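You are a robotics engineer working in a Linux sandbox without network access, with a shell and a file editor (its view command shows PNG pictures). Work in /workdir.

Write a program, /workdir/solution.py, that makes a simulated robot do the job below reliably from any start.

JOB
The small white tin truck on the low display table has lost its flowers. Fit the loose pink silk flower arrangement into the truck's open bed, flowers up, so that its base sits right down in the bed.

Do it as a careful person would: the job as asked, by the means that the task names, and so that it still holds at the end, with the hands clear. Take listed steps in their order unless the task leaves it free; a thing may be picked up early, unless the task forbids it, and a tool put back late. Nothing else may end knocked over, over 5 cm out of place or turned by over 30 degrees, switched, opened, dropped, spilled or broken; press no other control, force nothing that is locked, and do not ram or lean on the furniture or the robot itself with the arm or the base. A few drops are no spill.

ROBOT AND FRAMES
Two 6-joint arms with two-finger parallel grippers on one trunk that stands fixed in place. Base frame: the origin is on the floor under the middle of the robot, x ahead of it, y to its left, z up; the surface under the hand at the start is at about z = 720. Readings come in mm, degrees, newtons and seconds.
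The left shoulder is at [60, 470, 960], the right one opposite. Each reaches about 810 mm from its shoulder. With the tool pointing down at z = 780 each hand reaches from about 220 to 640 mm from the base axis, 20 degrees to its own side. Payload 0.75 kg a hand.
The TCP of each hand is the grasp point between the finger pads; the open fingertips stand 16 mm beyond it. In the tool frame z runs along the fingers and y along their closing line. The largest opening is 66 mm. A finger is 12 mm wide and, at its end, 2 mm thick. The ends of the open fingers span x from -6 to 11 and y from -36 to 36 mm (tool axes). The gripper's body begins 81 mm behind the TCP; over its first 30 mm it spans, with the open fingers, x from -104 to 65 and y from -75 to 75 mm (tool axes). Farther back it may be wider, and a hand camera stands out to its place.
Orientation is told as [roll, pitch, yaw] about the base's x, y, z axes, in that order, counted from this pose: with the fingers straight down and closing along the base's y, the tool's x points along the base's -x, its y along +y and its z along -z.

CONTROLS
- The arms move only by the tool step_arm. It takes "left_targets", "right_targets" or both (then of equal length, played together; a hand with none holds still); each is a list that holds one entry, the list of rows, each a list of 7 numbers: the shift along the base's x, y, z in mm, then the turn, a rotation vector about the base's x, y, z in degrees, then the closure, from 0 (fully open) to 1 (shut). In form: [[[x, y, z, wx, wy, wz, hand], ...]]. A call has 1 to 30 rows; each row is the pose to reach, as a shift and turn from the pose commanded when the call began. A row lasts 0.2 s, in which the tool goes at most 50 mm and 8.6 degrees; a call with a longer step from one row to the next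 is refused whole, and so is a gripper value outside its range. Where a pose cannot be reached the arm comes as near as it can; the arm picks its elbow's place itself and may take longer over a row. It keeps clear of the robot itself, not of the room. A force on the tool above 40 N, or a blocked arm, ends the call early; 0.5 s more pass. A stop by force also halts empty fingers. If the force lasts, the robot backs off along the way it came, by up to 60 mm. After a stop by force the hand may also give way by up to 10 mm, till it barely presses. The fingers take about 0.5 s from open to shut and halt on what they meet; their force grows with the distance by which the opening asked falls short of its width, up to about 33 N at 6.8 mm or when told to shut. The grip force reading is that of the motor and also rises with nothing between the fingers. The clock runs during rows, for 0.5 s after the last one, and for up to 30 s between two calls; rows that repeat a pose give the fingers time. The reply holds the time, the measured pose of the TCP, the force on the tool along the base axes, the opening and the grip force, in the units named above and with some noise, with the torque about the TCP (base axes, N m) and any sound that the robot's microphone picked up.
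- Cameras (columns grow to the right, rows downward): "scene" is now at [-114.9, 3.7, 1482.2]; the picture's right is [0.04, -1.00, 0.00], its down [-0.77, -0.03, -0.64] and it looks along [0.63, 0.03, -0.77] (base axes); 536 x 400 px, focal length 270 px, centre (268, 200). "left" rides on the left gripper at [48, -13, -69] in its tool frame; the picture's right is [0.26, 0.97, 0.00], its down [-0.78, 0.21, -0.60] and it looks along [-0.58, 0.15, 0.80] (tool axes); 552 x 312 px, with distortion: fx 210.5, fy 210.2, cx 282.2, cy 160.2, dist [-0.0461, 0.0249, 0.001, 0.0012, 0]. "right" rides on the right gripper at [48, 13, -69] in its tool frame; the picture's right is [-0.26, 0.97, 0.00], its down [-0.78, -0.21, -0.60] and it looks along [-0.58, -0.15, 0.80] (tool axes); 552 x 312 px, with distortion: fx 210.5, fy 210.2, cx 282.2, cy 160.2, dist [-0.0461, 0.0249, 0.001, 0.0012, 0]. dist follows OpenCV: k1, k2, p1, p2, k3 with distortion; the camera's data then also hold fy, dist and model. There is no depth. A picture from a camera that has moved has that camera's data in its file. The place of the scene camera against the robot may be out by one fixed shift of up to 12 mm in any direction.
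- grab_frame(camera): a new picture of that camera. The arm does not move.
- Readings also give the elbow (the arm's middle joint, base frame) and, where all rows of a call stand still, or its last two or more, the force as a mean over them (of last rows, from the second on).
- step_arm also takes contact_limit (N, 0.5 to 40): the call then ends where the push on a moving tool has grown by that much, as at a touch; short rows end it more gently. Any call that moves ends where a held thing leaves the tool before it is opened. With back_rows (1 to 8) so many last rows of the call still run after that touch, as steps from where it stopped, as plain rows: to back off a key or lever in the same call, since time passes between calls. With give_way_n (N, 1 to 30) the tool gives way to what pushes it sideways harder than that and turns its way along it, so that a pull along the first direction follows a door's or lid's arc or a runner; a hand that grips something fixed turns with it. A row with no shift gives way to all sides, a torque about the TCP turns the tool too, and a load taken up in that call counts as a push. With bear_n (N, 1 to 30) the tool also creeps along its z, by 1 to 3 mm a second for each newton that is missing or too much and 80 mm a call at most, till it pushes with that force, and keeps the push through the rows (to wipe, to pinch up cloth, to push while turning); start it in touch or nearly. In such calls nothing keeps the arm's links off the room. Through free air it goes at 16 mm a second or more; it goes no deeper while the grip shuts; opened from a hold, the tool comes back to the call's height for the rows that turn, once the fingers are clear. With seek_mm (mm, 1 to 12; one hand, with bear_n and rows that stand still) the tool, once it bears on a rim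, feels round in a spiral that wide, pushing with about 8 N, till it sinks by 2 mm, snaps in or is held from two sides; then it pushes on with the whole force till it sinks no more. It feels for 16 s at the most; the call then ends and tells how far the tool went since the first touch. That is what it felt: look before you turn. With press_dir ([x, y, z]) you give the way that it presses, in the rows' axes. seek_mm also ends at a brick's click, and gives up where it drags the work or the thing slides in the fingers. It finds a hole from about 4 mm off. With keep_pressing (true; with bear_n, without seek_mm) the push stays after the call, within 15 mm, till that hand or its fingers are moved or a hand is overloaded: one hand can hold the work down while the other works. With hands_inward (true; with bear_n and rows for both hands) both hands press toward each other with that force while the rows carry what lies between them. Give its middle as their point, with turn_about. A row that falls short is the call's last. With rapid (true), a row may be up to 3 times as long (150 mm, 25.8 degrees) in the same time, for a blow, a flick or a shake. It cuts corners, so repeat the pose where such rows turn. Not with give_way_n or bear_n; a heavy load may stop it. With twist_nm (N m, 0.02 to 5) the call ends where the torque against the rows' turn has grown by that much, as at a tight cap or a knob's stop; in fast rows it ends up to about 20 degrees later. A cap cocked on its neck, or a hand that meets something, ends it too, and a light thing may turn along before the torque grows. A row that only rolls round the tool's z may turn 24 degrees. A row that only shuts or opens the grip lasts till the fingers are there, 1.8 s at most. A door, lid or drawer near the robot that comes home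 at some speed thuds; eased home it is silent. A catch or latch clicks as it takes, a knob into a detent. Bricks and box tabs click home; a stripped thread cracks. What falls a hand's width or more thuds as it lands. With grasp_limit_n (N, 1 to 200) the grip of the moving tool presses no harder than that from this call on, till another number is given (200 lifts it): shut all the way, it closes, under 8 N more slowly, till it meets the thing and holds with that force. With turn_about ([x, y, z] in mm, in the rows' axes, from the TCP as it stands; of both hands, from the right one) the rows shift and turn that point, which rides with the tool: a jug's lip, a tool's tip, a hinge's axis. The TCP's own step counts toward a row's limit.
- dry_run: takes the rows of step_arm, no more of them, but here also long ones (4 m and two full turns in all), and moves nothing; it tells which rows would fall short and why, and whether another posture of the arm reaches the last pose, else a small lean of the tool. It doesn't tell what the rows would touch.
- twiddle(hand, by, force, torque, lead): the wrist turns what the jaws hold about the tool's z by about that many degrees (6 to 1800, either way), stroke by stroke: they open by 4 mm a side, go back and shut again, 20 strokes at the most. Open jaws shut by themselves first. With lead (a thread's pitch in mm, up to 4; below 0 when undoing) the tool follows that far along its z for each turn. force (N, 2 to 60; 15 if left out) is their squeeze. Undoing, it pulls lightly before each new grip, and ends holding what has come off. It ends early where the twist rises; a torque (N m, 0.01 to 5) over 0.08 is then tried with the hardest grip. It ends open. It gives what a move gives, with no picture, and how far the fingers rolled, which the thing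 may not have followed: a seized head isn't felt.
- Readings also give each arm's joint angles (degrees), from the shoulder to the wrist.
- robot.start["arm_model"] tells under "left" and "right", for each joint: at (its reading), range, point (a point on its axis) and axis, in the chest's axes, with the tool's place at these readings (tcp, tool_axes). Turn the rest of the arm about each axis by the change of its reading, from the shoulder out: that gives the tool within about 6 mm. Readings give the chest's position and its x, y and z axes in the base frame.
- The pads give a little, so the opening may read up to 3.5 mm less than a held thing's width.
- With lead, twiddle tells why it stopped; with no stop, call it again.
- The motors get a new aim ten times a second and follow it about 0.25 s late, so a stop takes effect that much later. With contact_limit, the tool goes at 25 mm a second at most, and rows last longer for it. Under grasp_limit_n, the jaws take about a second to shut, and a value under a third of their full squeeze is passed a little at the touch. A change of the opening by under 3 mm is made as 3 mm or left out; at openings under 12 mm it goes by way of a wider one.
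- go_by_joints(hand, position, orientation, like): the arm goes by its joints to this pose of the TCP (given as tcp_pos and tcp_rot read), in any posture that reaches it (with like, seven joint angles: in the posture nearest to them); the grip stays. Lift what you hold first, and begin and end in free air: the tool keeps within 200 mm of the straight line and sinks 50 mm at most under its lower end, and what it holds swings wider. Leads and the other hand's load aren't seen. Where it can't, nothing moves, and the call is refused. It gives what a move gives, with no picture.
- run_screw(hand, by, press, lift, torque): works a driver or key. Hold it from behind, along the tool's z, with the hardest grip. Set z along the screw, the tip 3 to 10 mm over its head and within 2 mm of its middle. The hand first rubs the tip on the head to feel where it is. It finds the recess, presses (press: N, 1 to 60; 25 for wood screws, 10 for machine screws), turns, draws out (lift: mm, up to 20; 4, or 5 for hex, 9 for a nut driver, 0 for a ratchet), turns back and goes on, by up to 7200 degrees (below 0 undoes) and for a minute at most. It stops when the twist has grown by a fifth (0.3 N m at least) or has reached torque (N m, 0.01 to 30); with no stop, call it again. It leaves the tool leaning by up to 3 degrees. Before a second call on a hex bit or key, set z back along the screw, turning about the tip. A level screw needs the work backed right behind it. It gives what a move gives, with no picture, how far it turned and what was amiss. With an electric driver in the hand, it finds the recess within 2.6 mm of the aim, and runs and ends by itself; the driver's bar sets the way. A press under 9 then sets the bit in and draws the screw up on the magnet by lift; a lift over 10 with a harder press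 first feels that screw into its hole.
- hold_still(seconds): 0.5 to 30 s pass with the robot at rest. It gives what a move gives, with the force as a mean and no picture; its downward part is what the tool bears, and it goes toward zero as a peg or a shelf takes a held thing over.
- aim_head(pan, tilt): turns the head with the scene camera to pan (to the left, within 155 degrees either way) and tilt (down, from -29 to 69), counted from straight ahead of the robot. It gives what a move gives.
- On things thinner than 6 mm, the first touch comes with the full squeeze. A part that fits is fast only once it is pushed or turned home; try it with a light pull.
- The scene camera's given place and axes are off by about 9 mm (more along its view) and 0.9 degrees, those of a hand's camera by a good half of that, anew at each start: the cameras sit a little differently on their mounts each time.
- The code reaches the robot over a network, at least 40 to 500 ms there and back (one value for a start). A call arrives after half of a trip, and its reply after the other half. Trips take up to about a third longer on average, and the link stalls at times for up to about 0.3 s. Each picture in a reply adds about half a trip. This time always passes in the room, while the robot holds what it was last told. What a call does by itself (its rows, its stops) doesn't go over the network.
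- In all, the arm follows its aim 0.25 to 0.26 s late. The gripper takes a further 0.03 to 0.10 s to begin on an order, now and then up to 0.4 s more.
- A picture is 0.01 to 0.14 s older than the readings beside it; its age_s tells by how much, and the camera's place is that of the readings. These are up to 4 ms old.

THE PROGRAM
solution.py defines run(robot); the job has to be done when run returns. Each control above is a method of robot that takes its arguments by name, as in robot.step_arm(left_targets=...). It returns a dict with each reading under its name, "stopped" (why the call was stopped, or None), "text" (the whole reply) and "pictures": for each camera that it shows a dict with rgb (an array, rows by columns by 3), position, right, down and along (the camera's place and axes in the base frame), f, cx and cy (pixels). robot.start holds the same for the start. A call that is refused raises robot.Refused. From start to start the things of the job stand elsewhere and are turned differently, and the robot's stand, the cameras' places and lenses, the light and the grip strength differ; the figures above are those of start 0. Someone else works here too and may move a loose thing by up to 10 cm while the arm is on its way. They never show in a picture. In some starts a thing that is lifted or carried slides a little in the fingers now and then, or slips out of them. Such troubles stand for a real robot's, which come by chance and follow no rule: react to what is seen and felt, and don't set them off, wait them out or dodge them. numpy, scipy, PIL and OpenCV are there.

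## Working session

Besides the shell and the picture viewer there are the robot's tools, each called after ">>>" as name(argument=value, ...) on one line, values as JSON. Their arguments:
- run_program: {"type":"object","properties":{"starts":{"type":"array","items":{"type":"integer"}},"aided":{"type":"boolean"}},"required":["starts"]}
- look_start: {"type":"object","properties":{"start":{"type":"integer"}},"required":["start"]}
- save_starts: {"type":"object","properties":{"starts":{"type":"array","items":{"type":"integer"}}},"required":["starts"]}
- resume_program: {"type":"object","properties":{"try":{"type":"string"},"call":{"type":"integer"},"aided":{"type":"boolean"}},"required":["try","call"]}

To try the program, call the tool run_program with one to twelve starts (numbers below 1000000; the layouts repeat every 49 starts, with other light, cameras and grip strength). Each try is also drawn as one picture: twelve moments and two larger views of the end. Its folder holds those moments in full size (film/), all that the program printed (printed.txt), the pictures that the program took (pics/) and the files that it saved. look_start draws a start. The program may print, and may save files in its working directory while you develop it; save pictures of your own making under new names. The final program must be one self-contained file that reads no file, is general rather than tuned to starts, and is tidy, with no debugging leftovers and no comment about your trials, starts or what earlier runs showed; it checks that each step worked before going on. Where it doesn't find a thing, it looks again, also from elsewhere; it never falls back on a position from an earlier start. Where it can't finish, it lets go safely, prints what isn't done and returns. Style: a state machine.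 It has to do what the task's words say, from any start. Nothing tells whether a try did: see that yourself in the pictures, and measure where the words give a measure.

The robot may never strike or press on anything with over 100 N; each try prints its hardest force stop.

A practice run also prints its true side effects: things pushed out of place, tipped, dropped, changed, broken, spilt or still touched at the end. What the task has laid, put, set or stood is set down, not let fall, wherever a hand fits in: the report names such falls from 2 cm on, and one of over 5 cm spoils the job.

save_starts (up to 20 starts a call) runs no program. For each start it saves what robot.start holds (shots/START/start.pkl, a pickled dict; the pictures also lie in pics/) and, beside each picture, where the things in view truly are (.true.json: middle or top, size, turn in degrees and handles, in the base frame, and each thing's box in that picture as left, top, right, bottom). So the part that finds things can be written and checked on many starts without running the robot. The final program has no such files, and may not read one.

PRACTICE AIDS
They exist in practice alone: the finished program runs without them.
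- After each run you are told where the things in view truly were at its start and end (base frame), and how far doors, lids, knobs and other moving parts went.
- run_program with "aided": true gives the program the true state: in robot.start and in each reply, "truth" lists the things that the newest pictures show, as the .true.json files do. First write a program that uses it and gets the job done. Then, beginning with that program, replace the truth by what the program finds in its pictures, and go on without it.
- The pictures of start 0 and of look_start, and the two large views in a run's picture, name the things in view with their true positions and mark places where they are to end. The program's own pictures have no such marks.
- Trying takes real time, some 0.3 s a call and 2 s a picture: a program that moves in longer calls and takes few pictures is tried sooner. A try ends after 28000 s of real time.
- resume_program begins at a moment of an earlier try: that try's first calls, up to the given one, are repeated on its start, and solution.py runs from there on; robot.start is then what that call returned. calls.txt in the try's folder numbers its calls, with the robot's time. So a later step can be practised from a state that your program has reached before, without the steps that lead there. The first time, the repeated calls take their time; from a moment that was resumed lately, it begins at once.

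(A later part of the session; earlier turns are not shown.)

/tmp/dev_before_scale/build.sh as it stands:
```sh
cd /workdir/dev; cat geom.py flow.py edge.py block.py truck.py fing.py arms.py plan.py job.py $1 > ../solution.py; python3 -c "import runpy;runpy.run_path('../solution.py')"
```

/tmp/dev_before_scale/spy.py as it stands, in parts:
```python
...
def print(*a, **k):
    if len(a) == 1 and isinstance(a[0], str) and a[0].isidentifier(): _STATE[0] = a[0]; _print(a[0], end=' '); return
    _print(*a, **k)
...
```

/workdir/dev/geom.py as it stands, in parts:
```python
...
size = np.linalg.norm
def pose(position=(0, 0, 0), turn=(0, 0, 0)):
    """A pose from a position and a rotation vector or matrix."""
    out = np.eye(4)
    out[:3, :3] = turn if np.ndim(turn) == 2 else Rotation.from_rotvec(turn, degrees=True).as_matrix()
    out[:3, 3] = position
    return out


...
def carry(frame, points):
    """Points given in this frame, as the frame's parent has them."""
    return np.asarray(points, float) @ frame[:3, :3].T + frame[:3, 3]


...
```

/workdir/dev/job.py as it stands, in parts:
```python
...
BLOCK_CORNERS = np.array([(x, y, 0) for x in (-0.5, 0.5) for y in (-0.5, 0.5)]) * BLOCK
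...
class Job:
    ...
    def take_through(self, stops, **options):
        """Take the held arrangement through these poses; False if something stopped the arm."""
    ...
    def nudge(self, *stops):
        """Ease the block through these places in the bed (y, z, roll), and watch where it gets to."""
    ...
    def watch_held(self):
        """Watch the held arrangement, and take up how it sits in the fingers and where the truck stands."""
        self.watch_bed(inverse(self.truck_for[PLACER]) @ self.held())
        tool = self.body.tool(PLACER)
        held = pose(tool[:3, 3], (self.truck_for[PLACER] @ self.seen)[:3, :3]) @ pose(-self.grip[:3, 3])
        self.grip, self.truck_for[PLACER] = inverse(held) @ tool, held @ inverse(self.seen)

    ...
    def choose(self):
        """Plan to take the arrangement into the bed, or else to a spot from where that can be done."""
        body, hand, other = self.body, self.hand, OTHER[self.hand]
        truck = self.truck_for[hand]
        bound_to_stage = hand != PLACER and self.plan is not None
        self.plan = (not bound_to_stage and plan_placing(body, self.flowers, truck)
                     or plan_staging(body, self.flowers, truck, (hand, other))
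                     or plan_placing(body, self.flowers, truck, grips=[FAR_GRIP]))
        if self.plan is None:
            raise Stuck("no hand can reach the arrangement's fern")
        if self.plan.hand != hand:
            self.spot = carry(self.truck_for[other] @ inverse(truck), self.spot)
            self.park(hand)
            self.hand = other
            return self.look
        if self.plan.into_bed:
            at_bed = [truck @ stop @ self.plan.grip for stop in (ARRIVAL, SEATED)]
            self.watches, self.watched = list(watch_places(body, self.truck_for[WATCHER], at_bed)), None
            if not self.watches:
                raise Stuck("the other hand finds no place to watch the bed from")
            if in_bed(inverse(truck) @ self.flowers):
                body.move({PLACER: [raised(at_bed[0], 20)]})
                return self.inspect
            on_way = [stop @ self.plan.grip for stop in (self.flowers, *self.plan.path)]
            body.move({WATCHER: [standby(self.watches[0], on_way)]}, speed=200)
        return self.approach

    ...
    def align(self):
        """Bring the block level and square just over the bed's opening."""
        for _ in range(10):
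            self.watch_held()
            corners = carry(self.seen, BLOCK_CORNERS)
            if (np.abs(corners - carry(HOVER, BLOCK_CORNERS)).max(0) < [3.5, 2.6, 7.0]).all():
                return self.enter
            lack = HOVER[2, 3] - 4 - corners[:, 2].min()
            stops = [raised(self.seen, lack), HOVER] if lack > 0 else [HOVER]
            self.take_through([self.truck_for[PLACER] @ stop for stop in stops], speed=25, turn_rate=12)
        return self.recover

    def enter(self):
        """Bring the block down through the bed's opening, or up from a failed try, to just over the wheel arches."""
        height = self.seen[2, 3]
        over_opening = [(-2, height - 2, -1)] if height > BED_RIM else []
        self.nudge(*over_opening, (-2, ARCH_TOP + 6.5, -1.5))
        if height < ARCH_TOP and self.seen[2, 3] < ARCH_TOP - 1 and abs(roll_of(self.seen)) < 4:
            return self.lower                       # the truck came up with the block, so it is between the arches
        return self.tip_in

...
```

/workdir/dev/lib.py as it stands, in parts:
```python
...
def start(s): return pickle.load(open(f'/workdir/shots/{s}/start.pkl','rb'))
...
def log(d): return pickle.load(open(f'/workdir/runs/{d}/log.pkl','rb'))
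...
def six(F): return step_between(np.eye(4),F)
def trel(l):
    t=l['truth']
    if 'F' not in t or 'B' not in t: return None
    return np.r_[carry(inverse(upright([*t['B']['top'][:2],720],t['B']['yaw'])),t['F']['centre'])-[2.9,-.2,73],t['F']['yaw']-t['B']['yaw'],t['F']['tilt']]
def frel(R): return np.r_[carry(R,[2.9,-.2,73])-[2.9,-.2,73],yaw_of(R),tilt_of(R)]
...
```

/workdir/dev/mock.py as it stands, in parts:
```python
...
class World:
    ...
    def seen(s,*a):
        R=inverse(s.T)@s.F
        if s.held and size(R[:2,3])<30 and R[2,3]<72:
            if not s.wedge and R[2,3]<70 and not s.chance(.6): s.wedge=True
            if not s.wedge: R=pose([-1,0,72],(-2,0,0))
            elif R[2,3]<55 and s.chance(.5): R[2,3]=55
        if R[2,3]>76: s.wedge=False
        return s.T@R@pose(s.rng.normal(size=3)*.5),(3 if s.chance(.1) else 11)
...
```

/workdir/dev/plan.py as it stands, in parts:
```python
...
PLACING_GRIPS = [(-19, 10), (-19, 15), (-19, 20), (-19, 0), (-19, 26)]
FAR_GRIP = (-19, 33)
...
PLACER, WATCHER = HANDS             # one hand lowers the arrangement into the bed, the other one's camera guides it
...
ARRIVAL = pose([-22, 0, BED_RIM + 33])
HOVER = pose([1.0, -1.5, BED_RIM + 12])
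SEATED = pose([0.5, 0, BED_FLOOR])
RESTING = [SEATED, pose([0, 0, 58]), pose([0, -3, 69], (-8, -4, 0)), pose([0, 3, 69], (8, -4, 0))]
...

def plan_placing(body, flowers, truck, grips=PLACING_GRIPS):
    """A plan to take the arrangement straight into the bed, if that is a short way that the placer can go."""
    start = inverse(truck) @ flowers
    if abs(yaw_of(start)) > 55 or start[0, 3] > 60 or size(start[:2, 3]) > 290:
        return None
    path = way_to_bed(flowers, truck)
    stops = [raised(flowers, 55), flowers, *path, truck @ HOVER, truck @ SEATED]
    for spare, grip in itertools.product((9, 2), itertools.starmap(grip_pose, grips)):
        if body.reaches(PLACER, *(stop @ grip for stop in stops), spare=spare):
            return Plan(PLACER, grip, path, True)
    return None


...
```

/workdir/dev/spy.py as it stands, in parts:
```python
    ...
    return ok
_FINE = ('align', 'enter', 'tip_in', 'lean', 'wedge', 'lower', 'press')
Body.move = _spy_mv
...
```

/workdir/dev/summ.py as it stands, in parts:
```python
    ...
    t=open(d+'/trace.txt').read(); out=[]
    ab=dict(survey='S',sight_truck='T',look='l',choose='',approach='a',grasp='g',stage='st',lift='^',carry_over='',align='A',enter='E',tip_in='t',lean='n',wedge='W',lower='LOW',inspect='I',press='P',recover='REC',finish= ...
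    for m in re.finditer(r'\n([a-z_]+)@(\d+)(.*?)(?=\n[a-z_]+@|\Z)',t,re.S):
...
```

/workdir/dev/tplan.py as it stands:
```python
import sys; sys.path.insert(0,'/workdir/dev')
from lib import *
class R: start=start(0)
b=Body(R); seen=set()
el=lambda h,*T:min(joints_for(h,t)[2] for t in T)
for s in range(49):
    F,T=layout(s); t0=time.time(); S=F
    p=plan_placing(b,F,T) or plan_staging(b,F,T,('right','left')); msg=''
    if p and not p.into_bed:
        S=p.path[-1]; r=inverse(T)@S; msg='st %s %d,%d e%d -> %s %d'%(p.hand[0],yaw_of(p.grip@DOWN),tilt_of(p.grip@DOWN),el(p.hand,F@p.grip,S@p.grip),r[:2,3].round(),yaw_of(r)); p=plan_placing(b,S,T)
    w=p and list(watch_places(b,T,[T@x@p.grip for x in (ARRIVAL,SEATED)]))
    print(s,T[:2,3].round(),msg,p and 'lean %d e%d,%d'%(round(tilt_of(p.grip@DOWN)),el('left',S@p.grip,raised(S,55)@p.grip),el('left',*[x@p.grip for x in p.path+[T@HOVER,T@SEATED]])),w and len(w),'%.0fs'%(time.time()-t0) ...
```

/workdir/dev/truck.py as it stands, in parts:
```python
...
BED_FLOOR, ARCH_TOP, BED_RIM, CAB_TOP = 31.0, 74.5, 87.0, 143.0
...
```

>>> run_program(starts=[145,159,160,161,162,163,164,165,166,167,168,169], aided=true)

```text
start 145: the program ran to its end; ended at 89 s after 37 calls; force stops 0; side effects: posy on the floor; picture: runs/060_start145/film.png
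truly, at the start (base frame, mm): small silk flower arrangement middle [287.0, 120.0, 793.0], turned 51.0 degrees; third top-shelf truck bed top [260.0, 401.0, 751.0], turned 45.0 degrees; small tin truck middle [322.0, 463.0, 804.0], turned 45.0 degrees; jar candle middle [286.0, 823.0, 1004.0], turned -47.0 degrees; candle lid middle [272.0, 823.0, 849.0], turned -79.0 degrees; boxwood sprig middle [653.0, 403.0, 740.0], turned 45.0 degrees; jar candle middle [272.0, 823.0, 794.0], turned -79.0 degrees
truly, at the end (base frame, mm): small silk flower arrangement middle [1008.0, -792.0, 62.0], turned -39.0 degrees; third top-shelf truck bed top [260.0, 401.0, 751.0], turned 45.0 degrees; small tin truck middle [322.0, 463.0, 804.0], turned 45.0 degrees
truly, parts that move: third top-shelf truck rear wheels turns from 0 (shut) to 360 (open) degrees: 0 at the start, 0 to 0 on the way, 0 at the end; third top-shelf truck front wheels turns from 0 (shut) to 360 (open) degrees: 0 at the start, 0 to 0 on the way, 0 at the end
Not done: the flowers don't sit in the truck's bed, because the flowers weren't found
survey2 recover1

start 159: the program ran to its end; ended at 160 s after 73 calls; force stops 0; side effects: none; picture: runs/060_start159/film.png
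truly, at the start (base frame, mm): small silk flower arrangement middle [357.0, -138.0, 793.0], turned 108.0 degrees; third top-shelf truck bed top [467.0, 100.0, 751.0], turned 0.0 degrees; third top-shelf truck rear wheels middle [458.0, 100.0, 747.0], turned to 0.0 degrees (shut 0.0, open 360.0); small tin truck middle [555.0, 100.0, 804.0], turned 0.0 degrees; boxwood sprig middle [747.0, -177.0, 740.0], turned 0.0 degrees
truly, at the end (base frame, mm): small silk flower arrangement middle [477.0, 110.0, 825.0], turned -3.0 degrees; third top-shelf truck bed top [476.0, 110.0, 751.0], turned -3.0 degrees; navy ceramic pumpkin middle [578.0, 518.0, 814.0], turned -93.0 degrees; third top-shelf truck rear wheels middle [467.0, 111.0, 747.0], turned to 19.8 degrees (shut 0.0, open 360.0)
truly, parts that move: third top-shelf truck rear wheels turns from 0 (shut) to 360 (open) degrees: 0 at the start, -13.5 to 19.8 on the way, 19.8 at the end; third top-shelf truck front wheels turns from 0 (shut) to 360 (open) degrees: 0 at the start, -13.5 to 25.8 on the way, 25.8 at the end
look3 choose3 align2 enter2 finish1

start 160: the program ran to its end; ended at 319 s after 119 calls; force stops 0; side effects: none; picture: runs/060_start160/film.png
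truly, at the start (base frame, mm): small silk flower arrangement middle [281.0, -195.0, 793.0], turned -92.0 degrees; third top-shelf truck bed top [467.0, 50.0, 751.0], turned 0.0 degrees; third top-shelf truck rear wheels middle [458.0, 50.0, 747.0], turned to 0.0 degrees (shut 0.0, open 360.0); small tin truck middle [555.0, 50.0, 804.0], turned 0.0 degrees
truly, at the end (base frame, mm): small silk flower arrangement middle [468.0, 60.0, 825.0], turned -3.0 degrees; navy ceramic pumpkin middle [578.0, 468.0, 814.0], turned -93.0 degrees
truly, parts that move: third top-shelf truck rear wheels turns from 0 (shut) to 360 (open) degrees: 0 at the start, -2.7 to 17.1 on the way, -2.7 at the end; third top-shelf truck front wheels turns from 0 (shut) to 360 (open) degrees: 0 at the start, 0 to 20.6 on the way, 2.4 at the end
survey2 sight_truck2 look5 choose5 approach3 grasp3 lift2 carry_over2 recover1 align6 enter6 finish1

start 161: the program ran to its end; ended at 155 s after 58 calls; force stops 0; side effects: none; picture: runs/060_start161/film.png
truly, at the start (base frame, mm): small silk flower arrangement middle [397.0, -228.0, 793.0], turned -158.0 degrees; third top-shelf truck bed top [467.0, 0.0, 751.0], turned 0.0 degrees; third top-shelf truck rear wheels middle [458.0, 0.0, 747.0], turned to 0.0 degrees (shut 0.0, open 360.0); small tin truck middle [555.0, 0.0, 804.0], turned 0.0 degrees
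truly, at the end (base frame, mm): small silk flower arrangement middle [473.0, 6.0, 825.0], turned -2.0 degrees; navy ceramic pumpkin middle [578.0, 418.0, 814.0], turned -93.0 degrees
truly, parts that move: third top-shelf truck rear wheels turns from 0 (shut) to 360 (open) degrees: 0 at the start, -4.8 to 6.5 on the way, 5.6 at the end; third top-shelf truck front wheels turns from 0 (shut) to 360 (open) degrees: 0 at the start, -2.3 to 9.1 on the way, 8.3 at the end
look3 choose3 finish1

start 162: the program ran to its end; ended at 206 s after 90 calls; force stops 0; side effects: none; picture: runs/060_start162/film.png
truly, at the start (base frame, mm): small silk flower arrangement middle [369.0, -171.0, 793.0], turned -151.0 degrees; third top-shelf truck bed top [417.0, 50.0, 751.0], turned 0.0 degrees; small tin truck middle [505.0, 50.0, 804.0], turned 0.0 degrees; third top-shelf truck front wheels middle [595.0, 50.0, 747.0], turned to 0.0 degrees (shut 0.0, open 360.0); boxwood sprig middle [697.0, -227.0, 740.0], turned 0.0 degrees
truly, at the end (base frame, mm): small silk flower arrangement middle [424.0, 58.0, 825.0], turned -3.0 degrees; navy ceramic pumpkin middle [528.0, 468.0, 814.0], turned -93.0 degrees; candle lid middle [734.0, 330.0, 1059.0], turned -92.0 degrees; jar candle middle [734.0, 330.0, 1004.0], turned -92.0 degrees
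truly, parts that move: third top-shelf truck front wheels turns from 0 (shut) to 360 (open) degrees: 0 at the start, -12.3 to 26.1 on the way, 21.3 at the end; third top-shelf truck rear wheels turns from 0 (shut) to 360 (open) degrees: 0 at the start, -12.3 to 12.2 on the way, 7.3 at the end
look3 choose3 align2 enter3 tip_in2 lean2 wedge2 finish1

start 163: the program ran to its end; ended at 173 s after 81 calls; force stops 0; side effects: none; picture: runs/060_start163/film.png
truly, at the start (base frame, mm): small silk flower arrangement middle [315.0, -116.0, 793.0], turned 20.0 degrees; third top-shelf truck bed top [467.0, 100.0, 751.0], turned 0.0 degrees; third top-shelf truck rear wheels middle [458.0, 100.0, 747.0], turned to 0.0 degrees (shut 0.0, open 360.0); small tin truck middle [555.0, 100.0, 804.0], turned 0.0 degrees
truly, at the end (base frame, mm): small silk flower arrangement middle [477.0, 100.0, 825.0], turned 0.0 degrees; navy ceramic pumpkin middle [578.0, 518.0, 814.0], turned -93.0 degrees; third top-shelf truck rear wheels middle [467.0, 101.0, 747.0], turned to 21.0 degrees (shut 0.0, open 360.0)
truly, parts that move: third top-shelf truck rear wheels turns from 0 (shut) to 360 (open) degrees: 0 at the start, 0 to 21.9 on the way, 21 at the end; third top-shelf truck front wheels turns from 0 (shut) to 360 (open) degrees: 0 at the start, 0 to 24.6 on the way, 24.6 at the end
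look3 choose3 align4 enter4 finish1

start 164: the program ran to its end; ended at 180 s after 61 calls; force stops 0; side effects: none; picture: runs/060_start164/film.png
truly, at the start (base frame, mm): small silk flower arrangement middle [493.0, -231.0, 793.0], turned 173.0 degrees; third top-shelf truck bed top [517.0, 0.0, 751.0], turned 0.0 degrees; third top-shelf truck rear wheels middle [508.0, 0.0, 747.0], turned to 0.0 degrees (shut 0.0, open 360.0); small tin truck middle [605.0, 0.0, 804.0], turned 0.0 degrees; navy ceramic pumpkin middle [628.0, 418.0, 814.0], turned -93.0 degrees
truly, at the end (base frame, mm): small silk flower arrangement middle [525.0, 0.0, 825.0], turned 0.0 degrees; navy ceramic pumpkin middle [628.0, 418.0, 814.0], turned -93.0 degrees
truly, parts that move: third top-shelf truck rear wheels turns from 0 (shut) to 360 (open) degrees: 0 at the start, -6.7 to 10.1 on the way, 8 at the end; third top-shelf truck front wheels turns from 0 (shut) to 360 (open) degrees: 0 at the start, -4.6 to 12.2 on the way, 10.8 at the end
look3 choose3 finish1

start 165: the program ran to its end; ended at 150 s after 66 calls; force stops 0; side effects: none; picture: runs/060_start165/film.png
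truly, at the start (base frame, mm): small silk flower arrangement middle [352.0, -155.0, 793.0], turned -82.0 degrees; third top-shelf truck bed top [417.0, 50.0, 751.0], turned 0.0 degrees; third top-shelf truck rear wheels middle [408.0, 50.0, 747.0], turned to 0.0 degrees (shut 0.0, open 360.0); small tin truck middle [505.0, 50.0, 804.0], turned 0.0 degrees; boxwood sprig middle [697.0, -227.0, 740.0], turned 0.0 degrees
truly, at the end (base frame, mm): small silk flower arrangement middle [424.0, 50.0, 825.0], turned 0.0 degrees; navy ceramic pumpkin middle [528.0, 468.0, 814.0], turned -93.0 degrees; candle lid middle [734.0, 330.0, 1059.0], turned -92.0 degrees; jar candle middle [734.0, 330.0, 1004.0], turned -92.0 degrees
truly, parts that move: third top-shelf truck rear wheels turns from 0 (shut) to 360 (open) degrees: 0 at the start, -4.4 to 15.1 on the way, 13.2 at the end; third top-shelf truck front wheels turns from 0 (shut) to 360 (open) degrees: 0 at the start, -0.3 to 20.1 on the way, 18.5 at the end
look3 choose3 finish1

start 166: the program ran to its end; ended at 152 s after 73 calls; force stops 0; side effects: none; picture: runs/060_start166/film.png
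truly, at the start (base frame, mm): small silk flower arrangement middle [361.0, -92.0, 793.0], turned -128.0 degrees; third top-shelf truck bed top [517.0, 100.0, 751.0], turned 0.0 degrees; small tin truck middle [605.0, 100.0, 804.0], turned 0.0 degrees
truly, at the end (base frame, mm): small silk flower arrangement middle [530.0, 103.0, 825.0], turned -1.0 degrees; third top-shelf truck bed top [525.0, 104.0, 751.0], turned -1.0 degrees
truly, parts that move: third top-shelf truck rear wheels turns from 0 (shut) to 360 (open) degrees: 0 at the start, -11.8 to 17.3 on the way, 17 at the end; third top-shelf truck front wheels turns from 0 (shut) to 360 (open) degrees: 0 at the start, -11.7 to 21 on the way, 20.8 at the end
look3 choose4 approach3 align2 enter2 finish1

start 167: the program ran to its end; ended at 125 s after 61 calls; force stops 0; side effects: none; picture: runs/060_start167/film.png
truly, at the start (base frame, mm): small silk flower arrangement middle [300.0, -154.0, 793.0], turned 40.0 degrees; third top-shelf truck bed top [467.0, 100.0, 751.0], turned 0.0 degrees; third top-shelf truck rear wheels middle [458.0, 100.0, 747.0], turned to 0.0 degrees (shut 0.0, open 360.0); small tin truck middle [555.0, 100.0, 804.0], turned 0.0 degrees
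truly, at the end (base frame, mm): small silk flower arrangement middle [479.0, 108.0, 825.0], turned -3.0 degrees; navy ceramic pumpkin middle [578.0, 518.0, 814.0], turned -93.0 degrees; third top-shelf truck rear wheels middle [466.0, 109.0, 747.0], turned to 17.7 degrees (shut 0.0, open 360.0)
truly, parts that move: third top-shelf truck rear wheels turns from 0 (shut) to 360 (open) degrees: 0 at the start, -3 to 17.7 on the way, 17.7 at the end; third top-shelf truck front wheels turns from 0 (shut) to 360 (open) degrees: 0 at the start, -0.8 to 21.8 on the way, 21.8 at the end
look3 choose3 finish1

start 168: the program ran to its end; ended at 224 s after 105 calls; force stops 0; side effects: none; picture: runs/060_start168/film.png
truly, at the start (base frame, mm): small silk flower arrangement middle [474.0, -145.0, 793.0], turned -20.0 degrees; third top-shelf truck bed top [467.0, 50.0, 751.0], turned 0.0 degrees; third top-shelf truck rear wheels middle [458.0, 50.0, 747.0], turned to 0.0 degrees (shut 0.0, open 360.0); small tin truck middle [555.0, 50.0, 804.0], turned 0.0 degrees
truly, at the end (base frame, mm): small silk flower arrangement middle [471.0, 46.0, 825.0], turned 1.0 degrees; navy ceramic pumpkin middle [578.0, 468.0, 814.0], turned -93.0 degrees
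truly, parts that move: third top-shelf truck rear wheels turns from 0 (shut) to 360 (open) degrees: 0 at the start, -28.4 to 5.1 on the way, 3.8 at the end; third top-shelf truck front wheels turns from 0 (shut) to 360 (open) degrees: 0 at the start, -28.3 to 11.6 on the way, 10.8 at the end
survey2 sight_truck2 look5 choose5 approach4 grasp4 lift2 recover1 align3 enter3 finish1

start 169: the program ran to its end; ended at 164 s after 63 calls; force stops 0; side effects: none; picture: runs/060_start169/film.png
truly, at the start (base frame, mm): small silk flower arrangement middle [401.0, -128.0, 793.0], turned -9.0 degrees; third top-shelf truck bed top [467.0, 50.0, 751.0], turned 0.0 degrees; third top-shelf truck rear wheels middle [458.0, 50.0, 747.0], turned to 0.0 degrees (shut 0.0, open 360.0); small tin truck middle [555.0, 50.0, 804.0], turned 0.0 degrees; third top-shelf truck front wheels middle [645.0, 50.0, 747.0], turned to 0.0 degrees (shut 0.0, open 360.0)
truly, at the end (base frame, mm): small silk flower arrangement middle [466.0, 53.0, 825.0], turned -1.0 degrees; navy ceramic pumpkin middle [578.0, 468.0, 814.0], turned -93.0 degrees
truly, parts that move: third top-shelf truck rear wheels turns from 0 (shut) to 360 (open) degrees: 0 at the start, -11.1 to 17.4 on the way, -4.8 at the end; third top-shelf truck front wheels turns from 0 (shut) to 360 (open) degrees: 0 at the start, -8.6 to 20 on the way, -2 at the end
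look3 choose3 finish1
```

```bash
cd /workdir; cat runs/060_start145/trace.txt | cut -c1-260; echo; python3 dev/summ.py 060; for s in 160 163 168; do echo == $s; sed -n '/^align/,/^tip_in/p' runs/060_start$s/trace.txt | grep -v '^ *$' | sed 's/#[0-9]*r T[0-9]* H[0-9.]* //' | cut -c1-170 | head -32; done
```

```text
survey@0 #0s #1s #2s true [-183 -218 0] y6 t0 B[260 401 751 45] 
sight_truck@7 #3r #4l 
look@35 #5l F8.6 true [-183 -218 0] y6 t0 B[260 401 751 45] 
choose@41 left True -19 10 
approach@47 #6l H13.7 true [-183 -218 0] y6 t0 B[260 401 751 45] 
grasp@51 gap 8.4 
lift@58 gap 8.2 
carry_over@60 [STOP: stopped in row 8 (left hand): the held thing left the tool; the commanded pose is now the ] 
recover@63 g0.0> 
survey@68 #7s #8s #9s #10s #11l #12r 

145 S3 T l a g8.4 ^ ! REC S6 B (0, 0, 0)
159 S T l a g8.5 st l l a g8.3 ^ A2 E A2 E t n3 W2(68/-0/-0) LOW5(30/-1/-1) I1(30/-0/-0) OK B (9, 10, -3)
160 S T l a g8.3 st l l a g8.3 ^ ! REC S T l l a g8.3 ^ A3 E A3 E A2 E A3 E A2 E A2 E t n3 W2(68/-2/-0) LOW1(64/-0/-1) I1(63/-0/-1) P1(33/-0/0) I1(31/-1/-0) OK B (-2, 10, -3)
161 S T l a g8.4 st l l a g8.4 ^ A2 E t n W2(67/0/-0) LOW3(57/0/-1) I1(28/-1/-1) OK B (2, 6, -2)
162 S T l a g8.4 st l l a g8.4 ^ A3 E A3 E t n3 W2(74/2/-0) E t n2 W2(67/-1/-2) LOW2(56/0/-4) I1(56/-0/-4) P1(30/-0/-1) I1(30/0/-1) OK B (4, 9, -3)
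163 S T l a g8.4 st l l a g8.4 ^ A2 E A2 E A2 E A3 E t n2 W3(64/-0/-0) LOW4(38/0/0) I1(33/1/-0) OK B (9, 1, 0)
164 S T l a g8.4 st l l a g8.4 ^ A2 E t n W2(66/-1/-0) LOW1(63/0/-2) I1(63/0/-2) P1(30/0/-0) I1(30/-0/-0) OK B (3, 0, 0)
165 S T l a g8.4 st l l a g8.4 ^ A5 E t n W2(65/-1/-1) LOW3(51/1/-1) I1(28/-2/-0) OK B (5, 0, 0)
166 S T l a a g8.2 st l l a g8.4 ^ A3 E A3 E t n2 W2(66/-0/-1) LOW1(63/-0/-1) I1(63/-0/-2) P1(33/0/-0) I1(34/1/-1) OK B (8, 4, -1)
167 S T l a g8.3 st l l a g8.3 ^ A4 E t n W3(64/-0/-3) LOW2(54/1/-3) I1(33/-0/-0) OK B (8, 8, -3)
168 S T l a g8.3 st l l a g8.3 ^ REC S T l l a g21.6 a g8.3 ^ A2 E A3 E A3 E t n W1(70/-1/-0) LOW3(49/0/-0) I1(31/-0/-0) OK B (2, -4, 1)
169 S T l a g8.5 st l l a g8.5 ^ A3 E t n W2(70/-0/-1) LOW1(67/-1/-2) I1(66/-1/-2) P2(28/-1/-0) I1(29/-1/-0) OK B (-3, 3, -1)
== 160
align@132 [-17.2 -5.7 125.0 0.3 -0.1 0.3] RL[125 125] true [-18 -5 124] B[467 50 0] g8.3 
    e[-2 2 -2] fz7 [-11.7 2.6 94.0 0.7 4.2 1.8] RL[94 95] true [-11 4 91] B[467 50 0] g8.2 
    e[-2 -0 -2] fz-0 [-1.4 -2.0 97.7 0.2 -0.3 -0.6] RL[98 98] true [-2 -2 96] B[468 50 0] g8.2 
enter@146 >-2,81,-1.5 e[1 0 8] fz6 [-8.2 -0.8 86.2 -0.6 3.6 1.1] RL[87 86] true [-6 1 84] B[470 50 0] g8.2 
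align@152 [-8.5 -0.8 86.4 -0.7 3.8 1.1] RL[87 87] true [-8 1 84] B[470 50 0] g8.2 
    e[-1 1 -6] fz1 [1.1 2.2 94.4 1.6 -0.3 -0.5] RL[93 95] true [2 3 92] B[469 50 0] g8.2 
    e[-0 -0 -0] fz1 [1.3 -1.3 98.4 0.1 0.1 -0.1] RL[98 99] true [2 -1 97] B[469 50 0] g8.2 
enter@166 >-2,81,-1.5 e[4 2 5] fz6 [0.2 -4.9 86.1 -3.6 0.0 0.9] RL[88 84] true [2 -3 85] B[473 50 0] g8.2 
align@171 [0.1 -5.0 86.0 -3.8 -0.0 1.0] RL[88 84] true [1 -4 85] B[473 50 0] g8.2 
    e[-2 -2 4] fz-4 [2.2 -2.7 103.5 0.2 -0.7 -0.8] RL[103 104] true [2 -2 103] B[474 50 0] g8.2 
enter@179 >-2,81,-1.5 e[1 -1 5] fz14 [-2.3 -1.5 83.6 -0.4 4.4 0.1] RL[85 84] true [-2 -1 83] B[469 50 0] g8.2 
align@186 [-4.9 -2.6 84.0 -0.5 5.0 0.6] RL[85 85] true [-3 -1 83] B[469 50 0] g8.2 
    e[-1 2 -2] fz0 [-0.0 1.1 99.3 1.2 0.2 -0.9] RL[99 100] true [1 1 98] B[469 51 0] g8.2 
    e[1 1 -0] fz-1 [2.0 -0.6 99.5 0.5 -0.5 0.1] RL[99 100] true [3 -0 98] B[469 51 0] g8.2 
enter@198 >-2,81,-1.5 e[4 2 6] fz12 [-0.4 -2.6 85.8 -3.2 -0.0 0.9] RL[88 84] true [0 -3 85] B[475 51 0] g8.3 
align@205 [-0.9 -3.6 85.4 -3.8 0.1 1.0] RL[88 83] true [-0 -4 85] B[475 51 0] g8.3 
    e[-3 -3 1] fz-5 [1.8 -3.2 101.3 0.8 -0.5 -0.7] RL[101 102] true [3 -4 100] B[473 51 0] g8.3 
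enter@214 >-2,81,-1.5 e[-1 -1 3] fz6 [-3.4 1.0 81.7 1.1 3.8 0.4] RL[82 83] true [-3 2 80] B[468 51 0] g8.3 
align@220 [-2.5 1.8 80.1 0.8 3.5 0.4] RL[80 81] true [-1 2 79] B[468 51 0] g8.3 
    e[-2 -1 1] fz1 [-1.2 -3.7 102.6 0.2 -0.8 -0.4] RL[102 103] true [-1 -4 101] B[469 51 0] g8.2 
enter@230 >-2,81,-1.5 e[-0 1 -0] fz6 [-1.0 -2.0 80.2 -1.7 0.3 0.6] RL[81 79] true [-0 -1 79] B[470 51 0] g8.2 
tip_in@236 >-6,73,-4.3 e[0 1 2] fz-2 [-1.2 -3.0 75.4 -4.5 -0.0 0.3] RL[78 73] true [0 -3 74] B[469 48 1] g8.2 
== 163
align@66 [-17.2 -2.8 127.9 0.2 1.0 -0.7] RL[128 128] true [-18 -2 127] B[467 100 0] g8.4 
    e[-1 1 -3] fz5 [-1.6 -1.3 95.4 0.2 0.2 -0.0] RL[95 96] true [-1 -1 94] B[467 100 0] g8.4 
enter@74 >-2,81,-1.5 e[5 1 5] fz9 [0.7 -3.3 84.8 -3.5 0.1 1.6] RL[87 83] true [1 -3 85] B[472 100 0] g8.4 
align@79 [0.8 -2.8 84.9 -3.4 0.1 1.7] RL[87 83] true [1 -3 85] B[472 100 0] g8.4 
    e[-0 -1 1] fz-4 [1.5 -1.9 101.4 0.7 -0.7 -0.8] RL[101 102] true [1 -3 101] B[474 100 0] g8.4 
enter@84 >-2,81,-1.5 e[1 -3 6] fz14 [-2.4 -3.5 88.3 -0.0 -0.0 0.9] RL[88 88] true [-1 -3 87] B[477 100 0] g8.4 
align@90 [-2.4 -3.4 88.1 -0.0 0.0 0.9] RL[88 88] true [-1 -3 87] B[477 100 0] g8.4 
    e[-1 -2 2] fz-6 [2.5 -2.7 101.4 0.1 -0.2 -0.2] RL[101 101] true [2 -2 100] B[477 100 0] g8.4 
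enter@94 >-2,81,-1.5 e[2 -0 5] fz14 [-2.1 0.7 83.4 -0.1 4.4 0.1] RL[84 84] true [-3 0 83] B[472 100 0] g8.4 
align@99 [-2.4 1.2 83.5 0.4 4.5 0.1] RL[84 84] true [-2 1 82] B[471 100 0] g8.4 
    e[-0 3 -1] fz-1 [0.1 1.2 98.3 0.2 0.9 -0.7] RL[98 99] true [-0 1 98] B[470 100 0] g8.4 
    e[-0 1 0] fz-2 [1.2 -2.1 99.7 -0.2 -0.3 -0.3] RL[100 100] true [1 -2 99] B[470 100 0] g8.4 
enter@109 >-2,81,-1.5 e[-1 1 -3] fz5 [-1.0 -1.1 77.0 -1.4 0.5 0.8] RL[78 76] true [0 -1 76] B[470 100 0] g8.4 
tip_in@115 >-6,73,-4.3 e[0 0 3] fz-2 [-1.5 -2.8 75.3 -4.7 0.1 0.1] RL[78 72] true [0 -3 75] B[468 96 1] g8.4 
== 168
align@130 [-19.3 -4.9 122.5 -0.4 -0.7 -1.4] RL[123 122] true [-19 -4 121] B[467 50 0] g8.2 
    e[1 -1 2] fz-3 [2.8 -2.6 99.6 -0.8 -0.3 0.3] RL[100 99] true [2 -3 99] B[468 50 0] g8.2 
enter@136 >-2,81,-1.5 e[2 -1 4] fz16 [-3.6 -0.2 83.2 0.4 4.7 0.3] RL[84 84] true [-3 1 82] B[463 50 0] g8.2 
align@142 [-3.6 -0.3 83.4 0.4 4.8 0.3] RL[84 84] true [-3 1 82] B[463 50 0] g8.2 
    e[-2 0 -4] fz0 [-1.7 1.2 94.5 0.6 1.0 -0.1] RL[94 95] true [-2 1 94] B[462 50 0] g8.3 
    e[0 -1 -1] fz-0 [1.0 -2.3 98.9 0.1 -0.2 -0.1] RL[99 99] true [1 -2 97] B[462 50 0] g8.2 
enter@153 >-2,81,-1.5 e[1 -1 7] fz11 [-4.5 2.2 83.5 0.2 5.7 1.9] RL[84 85] true [-4 1 82] B[455 50 0] g8.2 
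align@158 [-5.7 0.5 82.0 -0.8 6.7 1.9] RL[83 83] true [-5 1 82] B[455 50 0] g8.2 
    e[-2 0 1] fz-1 [-2.8 -1.1 101.3 0.8 0.7 -0.5] RL[101 102] true [-2 0 100] B[453 50 0] g8.3 
    e[0 0 2] fz-0 [1.4 -0.0 99.5 -0.4 0.0 0.2] RL[100 99] true [2 -0 99] B[453 50 0] g8.2 
enter@170 >-2,81,-1.5 e[-1 3 -2] fz4 [-0.5 -1.4 78.4 -2.2 0.6 0.9] RL[80 77] true [0 -1 78] B[453 50 0] g8.2 
tip_in@176 >-6,73,-4.3 e[0 -1 2] fz-3 [-0.3 -3.1 78.2 -3.7 -0.6 -0.0] RL[81 76] true [2 -2 76] B[462 46 1] g8.2 
```

View /workdir/runs/060_start145/film.png

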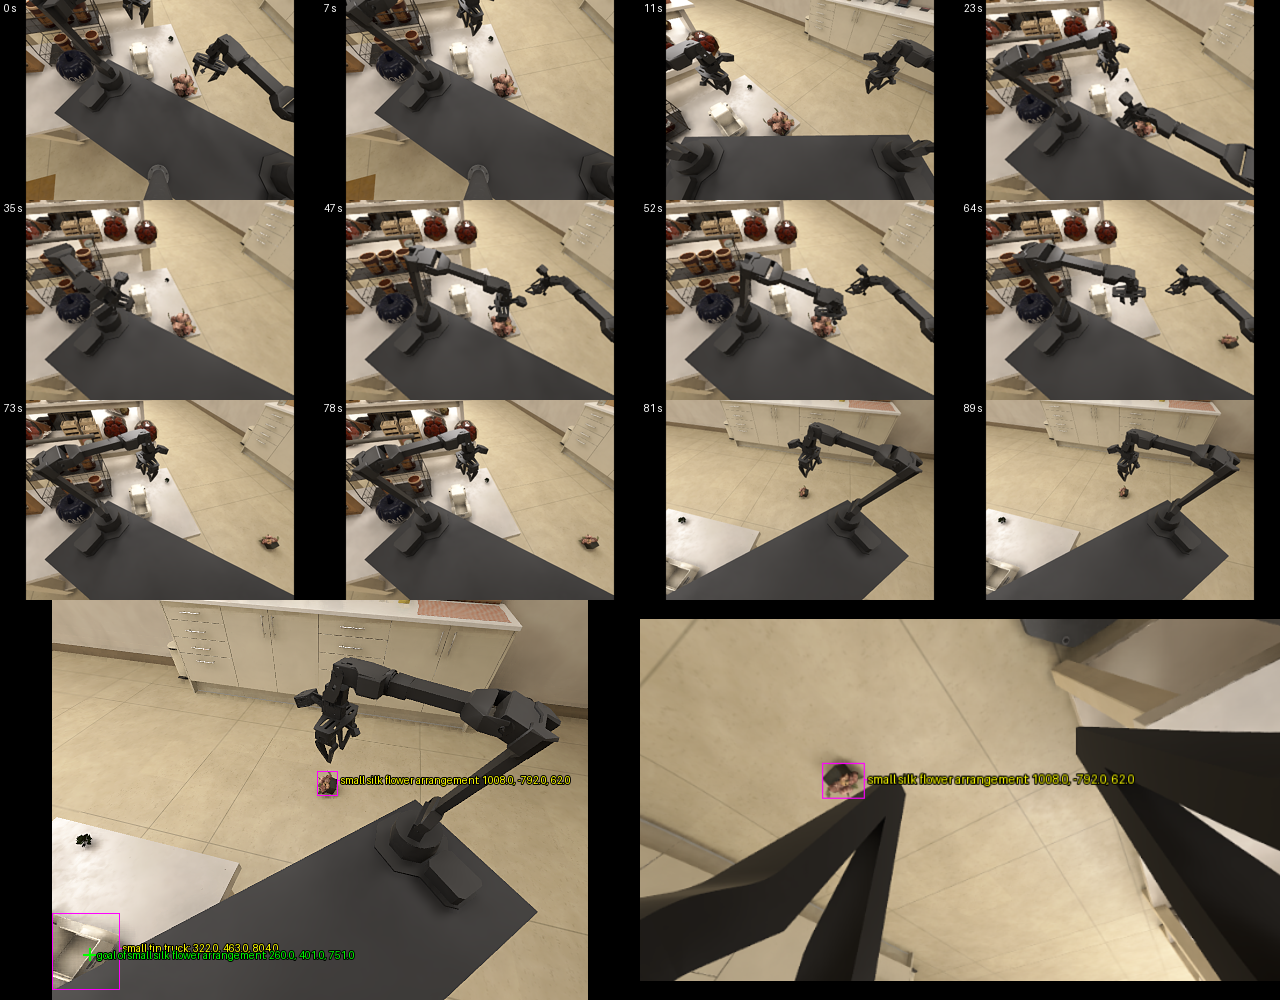

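```bash
cd /workdir/dev; grep -v " st " /tmp/plan_after.txt; cat > tenter.py <<'E'
import sys,glob; sys.path.insert(0,'/workdir/dev')
from lib import *
R=[]
for d in sorted(sum((glob.glob('/workdir/runs/%s_start*'%p) for p in sys.argv[1:]),[])):
    n=d.split('/')[-1]
    try: L=log(n)
    except Exception: continue
    S=[l for l in L if 'seen' in l]
    for a,b in zip(S,S[1:]):
        if a['tag']=='align' and b['tag']=='enter':
            c=carry(b['seen'],BLOCK_CORNERS)[:,2]; s=six(b['seen'])
            kind=0 if c.max()<85.5 else 1 if s[4]>2 else 2 if s[3]<-2 else 3 if s[3]>1.5 else 4
            tr=trel(b); bias=(tr-frel(b['seen']))[:3] if tr is not None else [np.nan]*3
            R.append([kind,*six(a['seen']),*s,*bias])
R=np.array(R); np.set_printoptions(suppress=True,linewidth=200,precision=1)
for k,nm in enumerate(['ok','tail','right','left','flat']):
    m=R[:,0]==k
    if m.any(): print(nm,m.sum(),'hover',R[m,1:7].mean(0),R[m,1:7].std(0),'after',R[m,7:13].mean(0),R[m,7:13].std(0),'bias',np.nanmean(R[m,13:],0))
for a,b in ((0,96),(96,98),(98,100),(100,102),(102,120)):
    m=(R[:,3]>=a)&(R[:,3]<b); print(a,b,m.sum(),(R[m,0]>0).sum())
E
python3 tenter.py '04[1-8]' '05[789]' 060
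```

```text
47 [260. 401.]  lean 10 e93,87 4 0s
ok 77 hover [ 0.3 -1.4 98.4  0.1  0.1  0.1] [1.3 1.1 2.  0.5 0.3 0.3] after [-0.7 -0.7 78.1 -1.6  0.4  0.9] [1.  1.  1.9 0.4 0.3 0.3] bias [ 0.9  0.8 -0.8]
tail 13 hover [ 1.7 -2.3 99.9 -0.2 -0.1  0. ] [1.1 1.1 1.9 0.5 0.3 0.4] after [-3.4 -0.3 83.7 -0.   4.4  0.7] [1.6 1.1 1.2 0.5 0.8 0.6] bias [ 0.4  0.2 -0.8]
right 11 hover [-0.1 -0.7 97.2  0.3  0.2  0.1] [1.4 1.2 1.8 0.3 0.3 0.2] after [ 0.5 -3.2 85.3 -3.2 -0.   1.1] [1.1 1.5 0.5 0.5 0.4 0.4] bias [ 0.4 -0.1 -0. ]
flat 5 hover [  0.7  -1.8 100.4   0.1  -0.   -0.1] [1.1 1.2 2.  0.4 0.5 0.4] after [-4.  -0.8 89.2 -0.5  0.1  1. ] [4.9 1.9 2.7 0.8 0.4 0.9] bias [ 0.9  1.1 -1.6]
0 96 11 3
96 98 27 6
98 100 44 11
100 102 20 7
102 120 4 2
```

```bash
cd /workdir/dev; cp job.py job_060.py; cp plan.py plan_060.py; python3 - <<'E'
s=open('plan.py').read()
s=s.replace('def plan_placing(body, flowers, truck, grips=PLACING_GRIPS):','def plan_placing(body, flowers, truck, grips=PLACING_GRIPS, farthest=255):')
s=s.replace('size(start[:2, 3]) > 290','size(start[:2, 3]) > farthest')
s=s.replace('''HOVER = pose([1.0, -1.5, BED_RIM + 12])
''','''HOVER = pose([1.0, -1.0, BED_RIM + 13])
BRINK = pose([2.0, -1.5, BED_RIM + 7])
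''')
open('plan.py','w').write(s)
s=open('job.py').read()
s=s.replace('''or plan_placing(body, self.flowers, truck, grips=[FAR_GRIP]))''','''or plan_placing(body, self.flowers, truck, [*PLACING_GRIPS, FAR_GRIP], farthest=330))''')
s=s.replace('''[3.5, 2.6, 7.0]).all():
                return self.enter
''','''[3.5, 2.6, 7.0]).all():
                return self.descend if self.seen[2, 3] > BRINK[2, 3] + 1 else self.enter
''')
s=s.replace('''    def enter(self):''','''    def descend(self):
        """Come down to the rim and look again, since the hand strays sideways when its joints turn round."""
        self.take_through([self.truck_for[PLACER] @ BRINK], speed=10, turn_rate=6)
        self.watch_held()
        return self.enter

    def enter(self):''',1)
s=s.replace("over_opening = [(-2, height - 2, -1)] if height > BED_RIM else []\n        self.nudge(*over_opening, (-2, ARCH_TOP + 6.5, -1.5))",
"over_opening = [(-1, height - 1, 0), (-1, BED_RIM - 2, -0.5)] if height > BED_RIM else []\n        self.nudge(*over_opening, (-1.5, ARCH_TOP + 5.5, -1.5))")
open('job.py','w').write(s)
s=open('spy.py').read()
s=s.replace("_FINE = ('align',","_FINE = ('align', 'descend',")
open('spy.py','w').write(s)
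s=open('summ.py').read()
s=s.replace("align='A',","align='A',descend='d',")
open('summ.py','w').write(s)
s=open('tenter.py').read()
s=s.replace("a['tag']=='align'","a['tag'] in ('align','descend')").replace("((0,96),","((0,90),(90,92),(92,94),(94,96),")
open('tenter.py','w').write(s)
E
diff job_060.py job.py; sh build.sh spy.py; python3 mock.py 0 10 1 | tail -2;  python3 tplan.py > /tmp/plan_after.txt; diff <(sed 's/ [0-9]*s$//' /tmp/plan_before.txt) <(sed 's/ [0-9]*s$//' /tmp/plan_after.txt)
```

```text
299c299
<                      or plan_placing(body, self.flowers, truck, grips=[FAR_GRIP]))
---
>                      or plan_placing(body, self.flowers, truck, [*PLACING_GRIPS, FAR_GRIP], farthest=330))
383c383
<                 return self.enter
---
>                 return self.descend if self.seen[2, 3] > BRINK[2, 3] + 1 else self.enter
388a389,394
>     def descend(self):
>         """Come down to the rim and look again, since the hand strays sideways when its joints turn round."""
>         self.take_through([self.truck_for[PLACER] @ BRINK], speed=10, turn_rate=6)
>         self.watch_held()
>         return self.enter
> 
392,393c398,399
<         over_opening = [(-2, height - 2, -1)] if height > BED_RIM else []
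<         self.nudge(*over_opening, (-2, ARCH_TOP + 6.5, -1.5))
---
>         over_opening = [(-1, height - 1, 0), (-1, BED_RIM - 2, -0.5)] if height > BED_RIM else []
>         self.nudge(*over_opening, (-1.5, ARCH_TOP + 5.5, -1.5))
{'survey': 11, 'sight_truck': 11, 'look': 30, 'choose': 30, 'approach': 33, 'grasp': 33, 'stage': 10, 'lift': 13, 'carry_over': 10, 'align': 10, 'descend': 10, 'enter': 15, 'tip_in': 14, 'lean': 14, 'wedge': 13, 'lower': 10, 'inspect': 20, 'press': 7, 'finish': 10, 'recover': 4}
48c48
< 47 [260. 401.]  lean 10 e93,87 4
---
> 47 [260. 401.] st l -19,9 e97 -> [ -60. -180.] 0 lean 10 e111,105 4
```

```bash
cd /workdir/dev; sed -i 's/self.nudge(\*over_opening, (-1.5, ARCH_TOP + 5.5, -1.5))/self.nudge(*over_opening, (-2, ARCH_TOP + 6.5, -1.5))/' job.py; sh build.sh spy.py; grep -n "over_opening" job.py
```

```text
398:        over_opening = [(-1, height - 1, 0), (-1, BED_RIM - 2, -0.5)] if height > BED_RIM else []
399:        self.nudge(*over_opening, (-2, ARCH_TOP + 6.5, -1.5))
```

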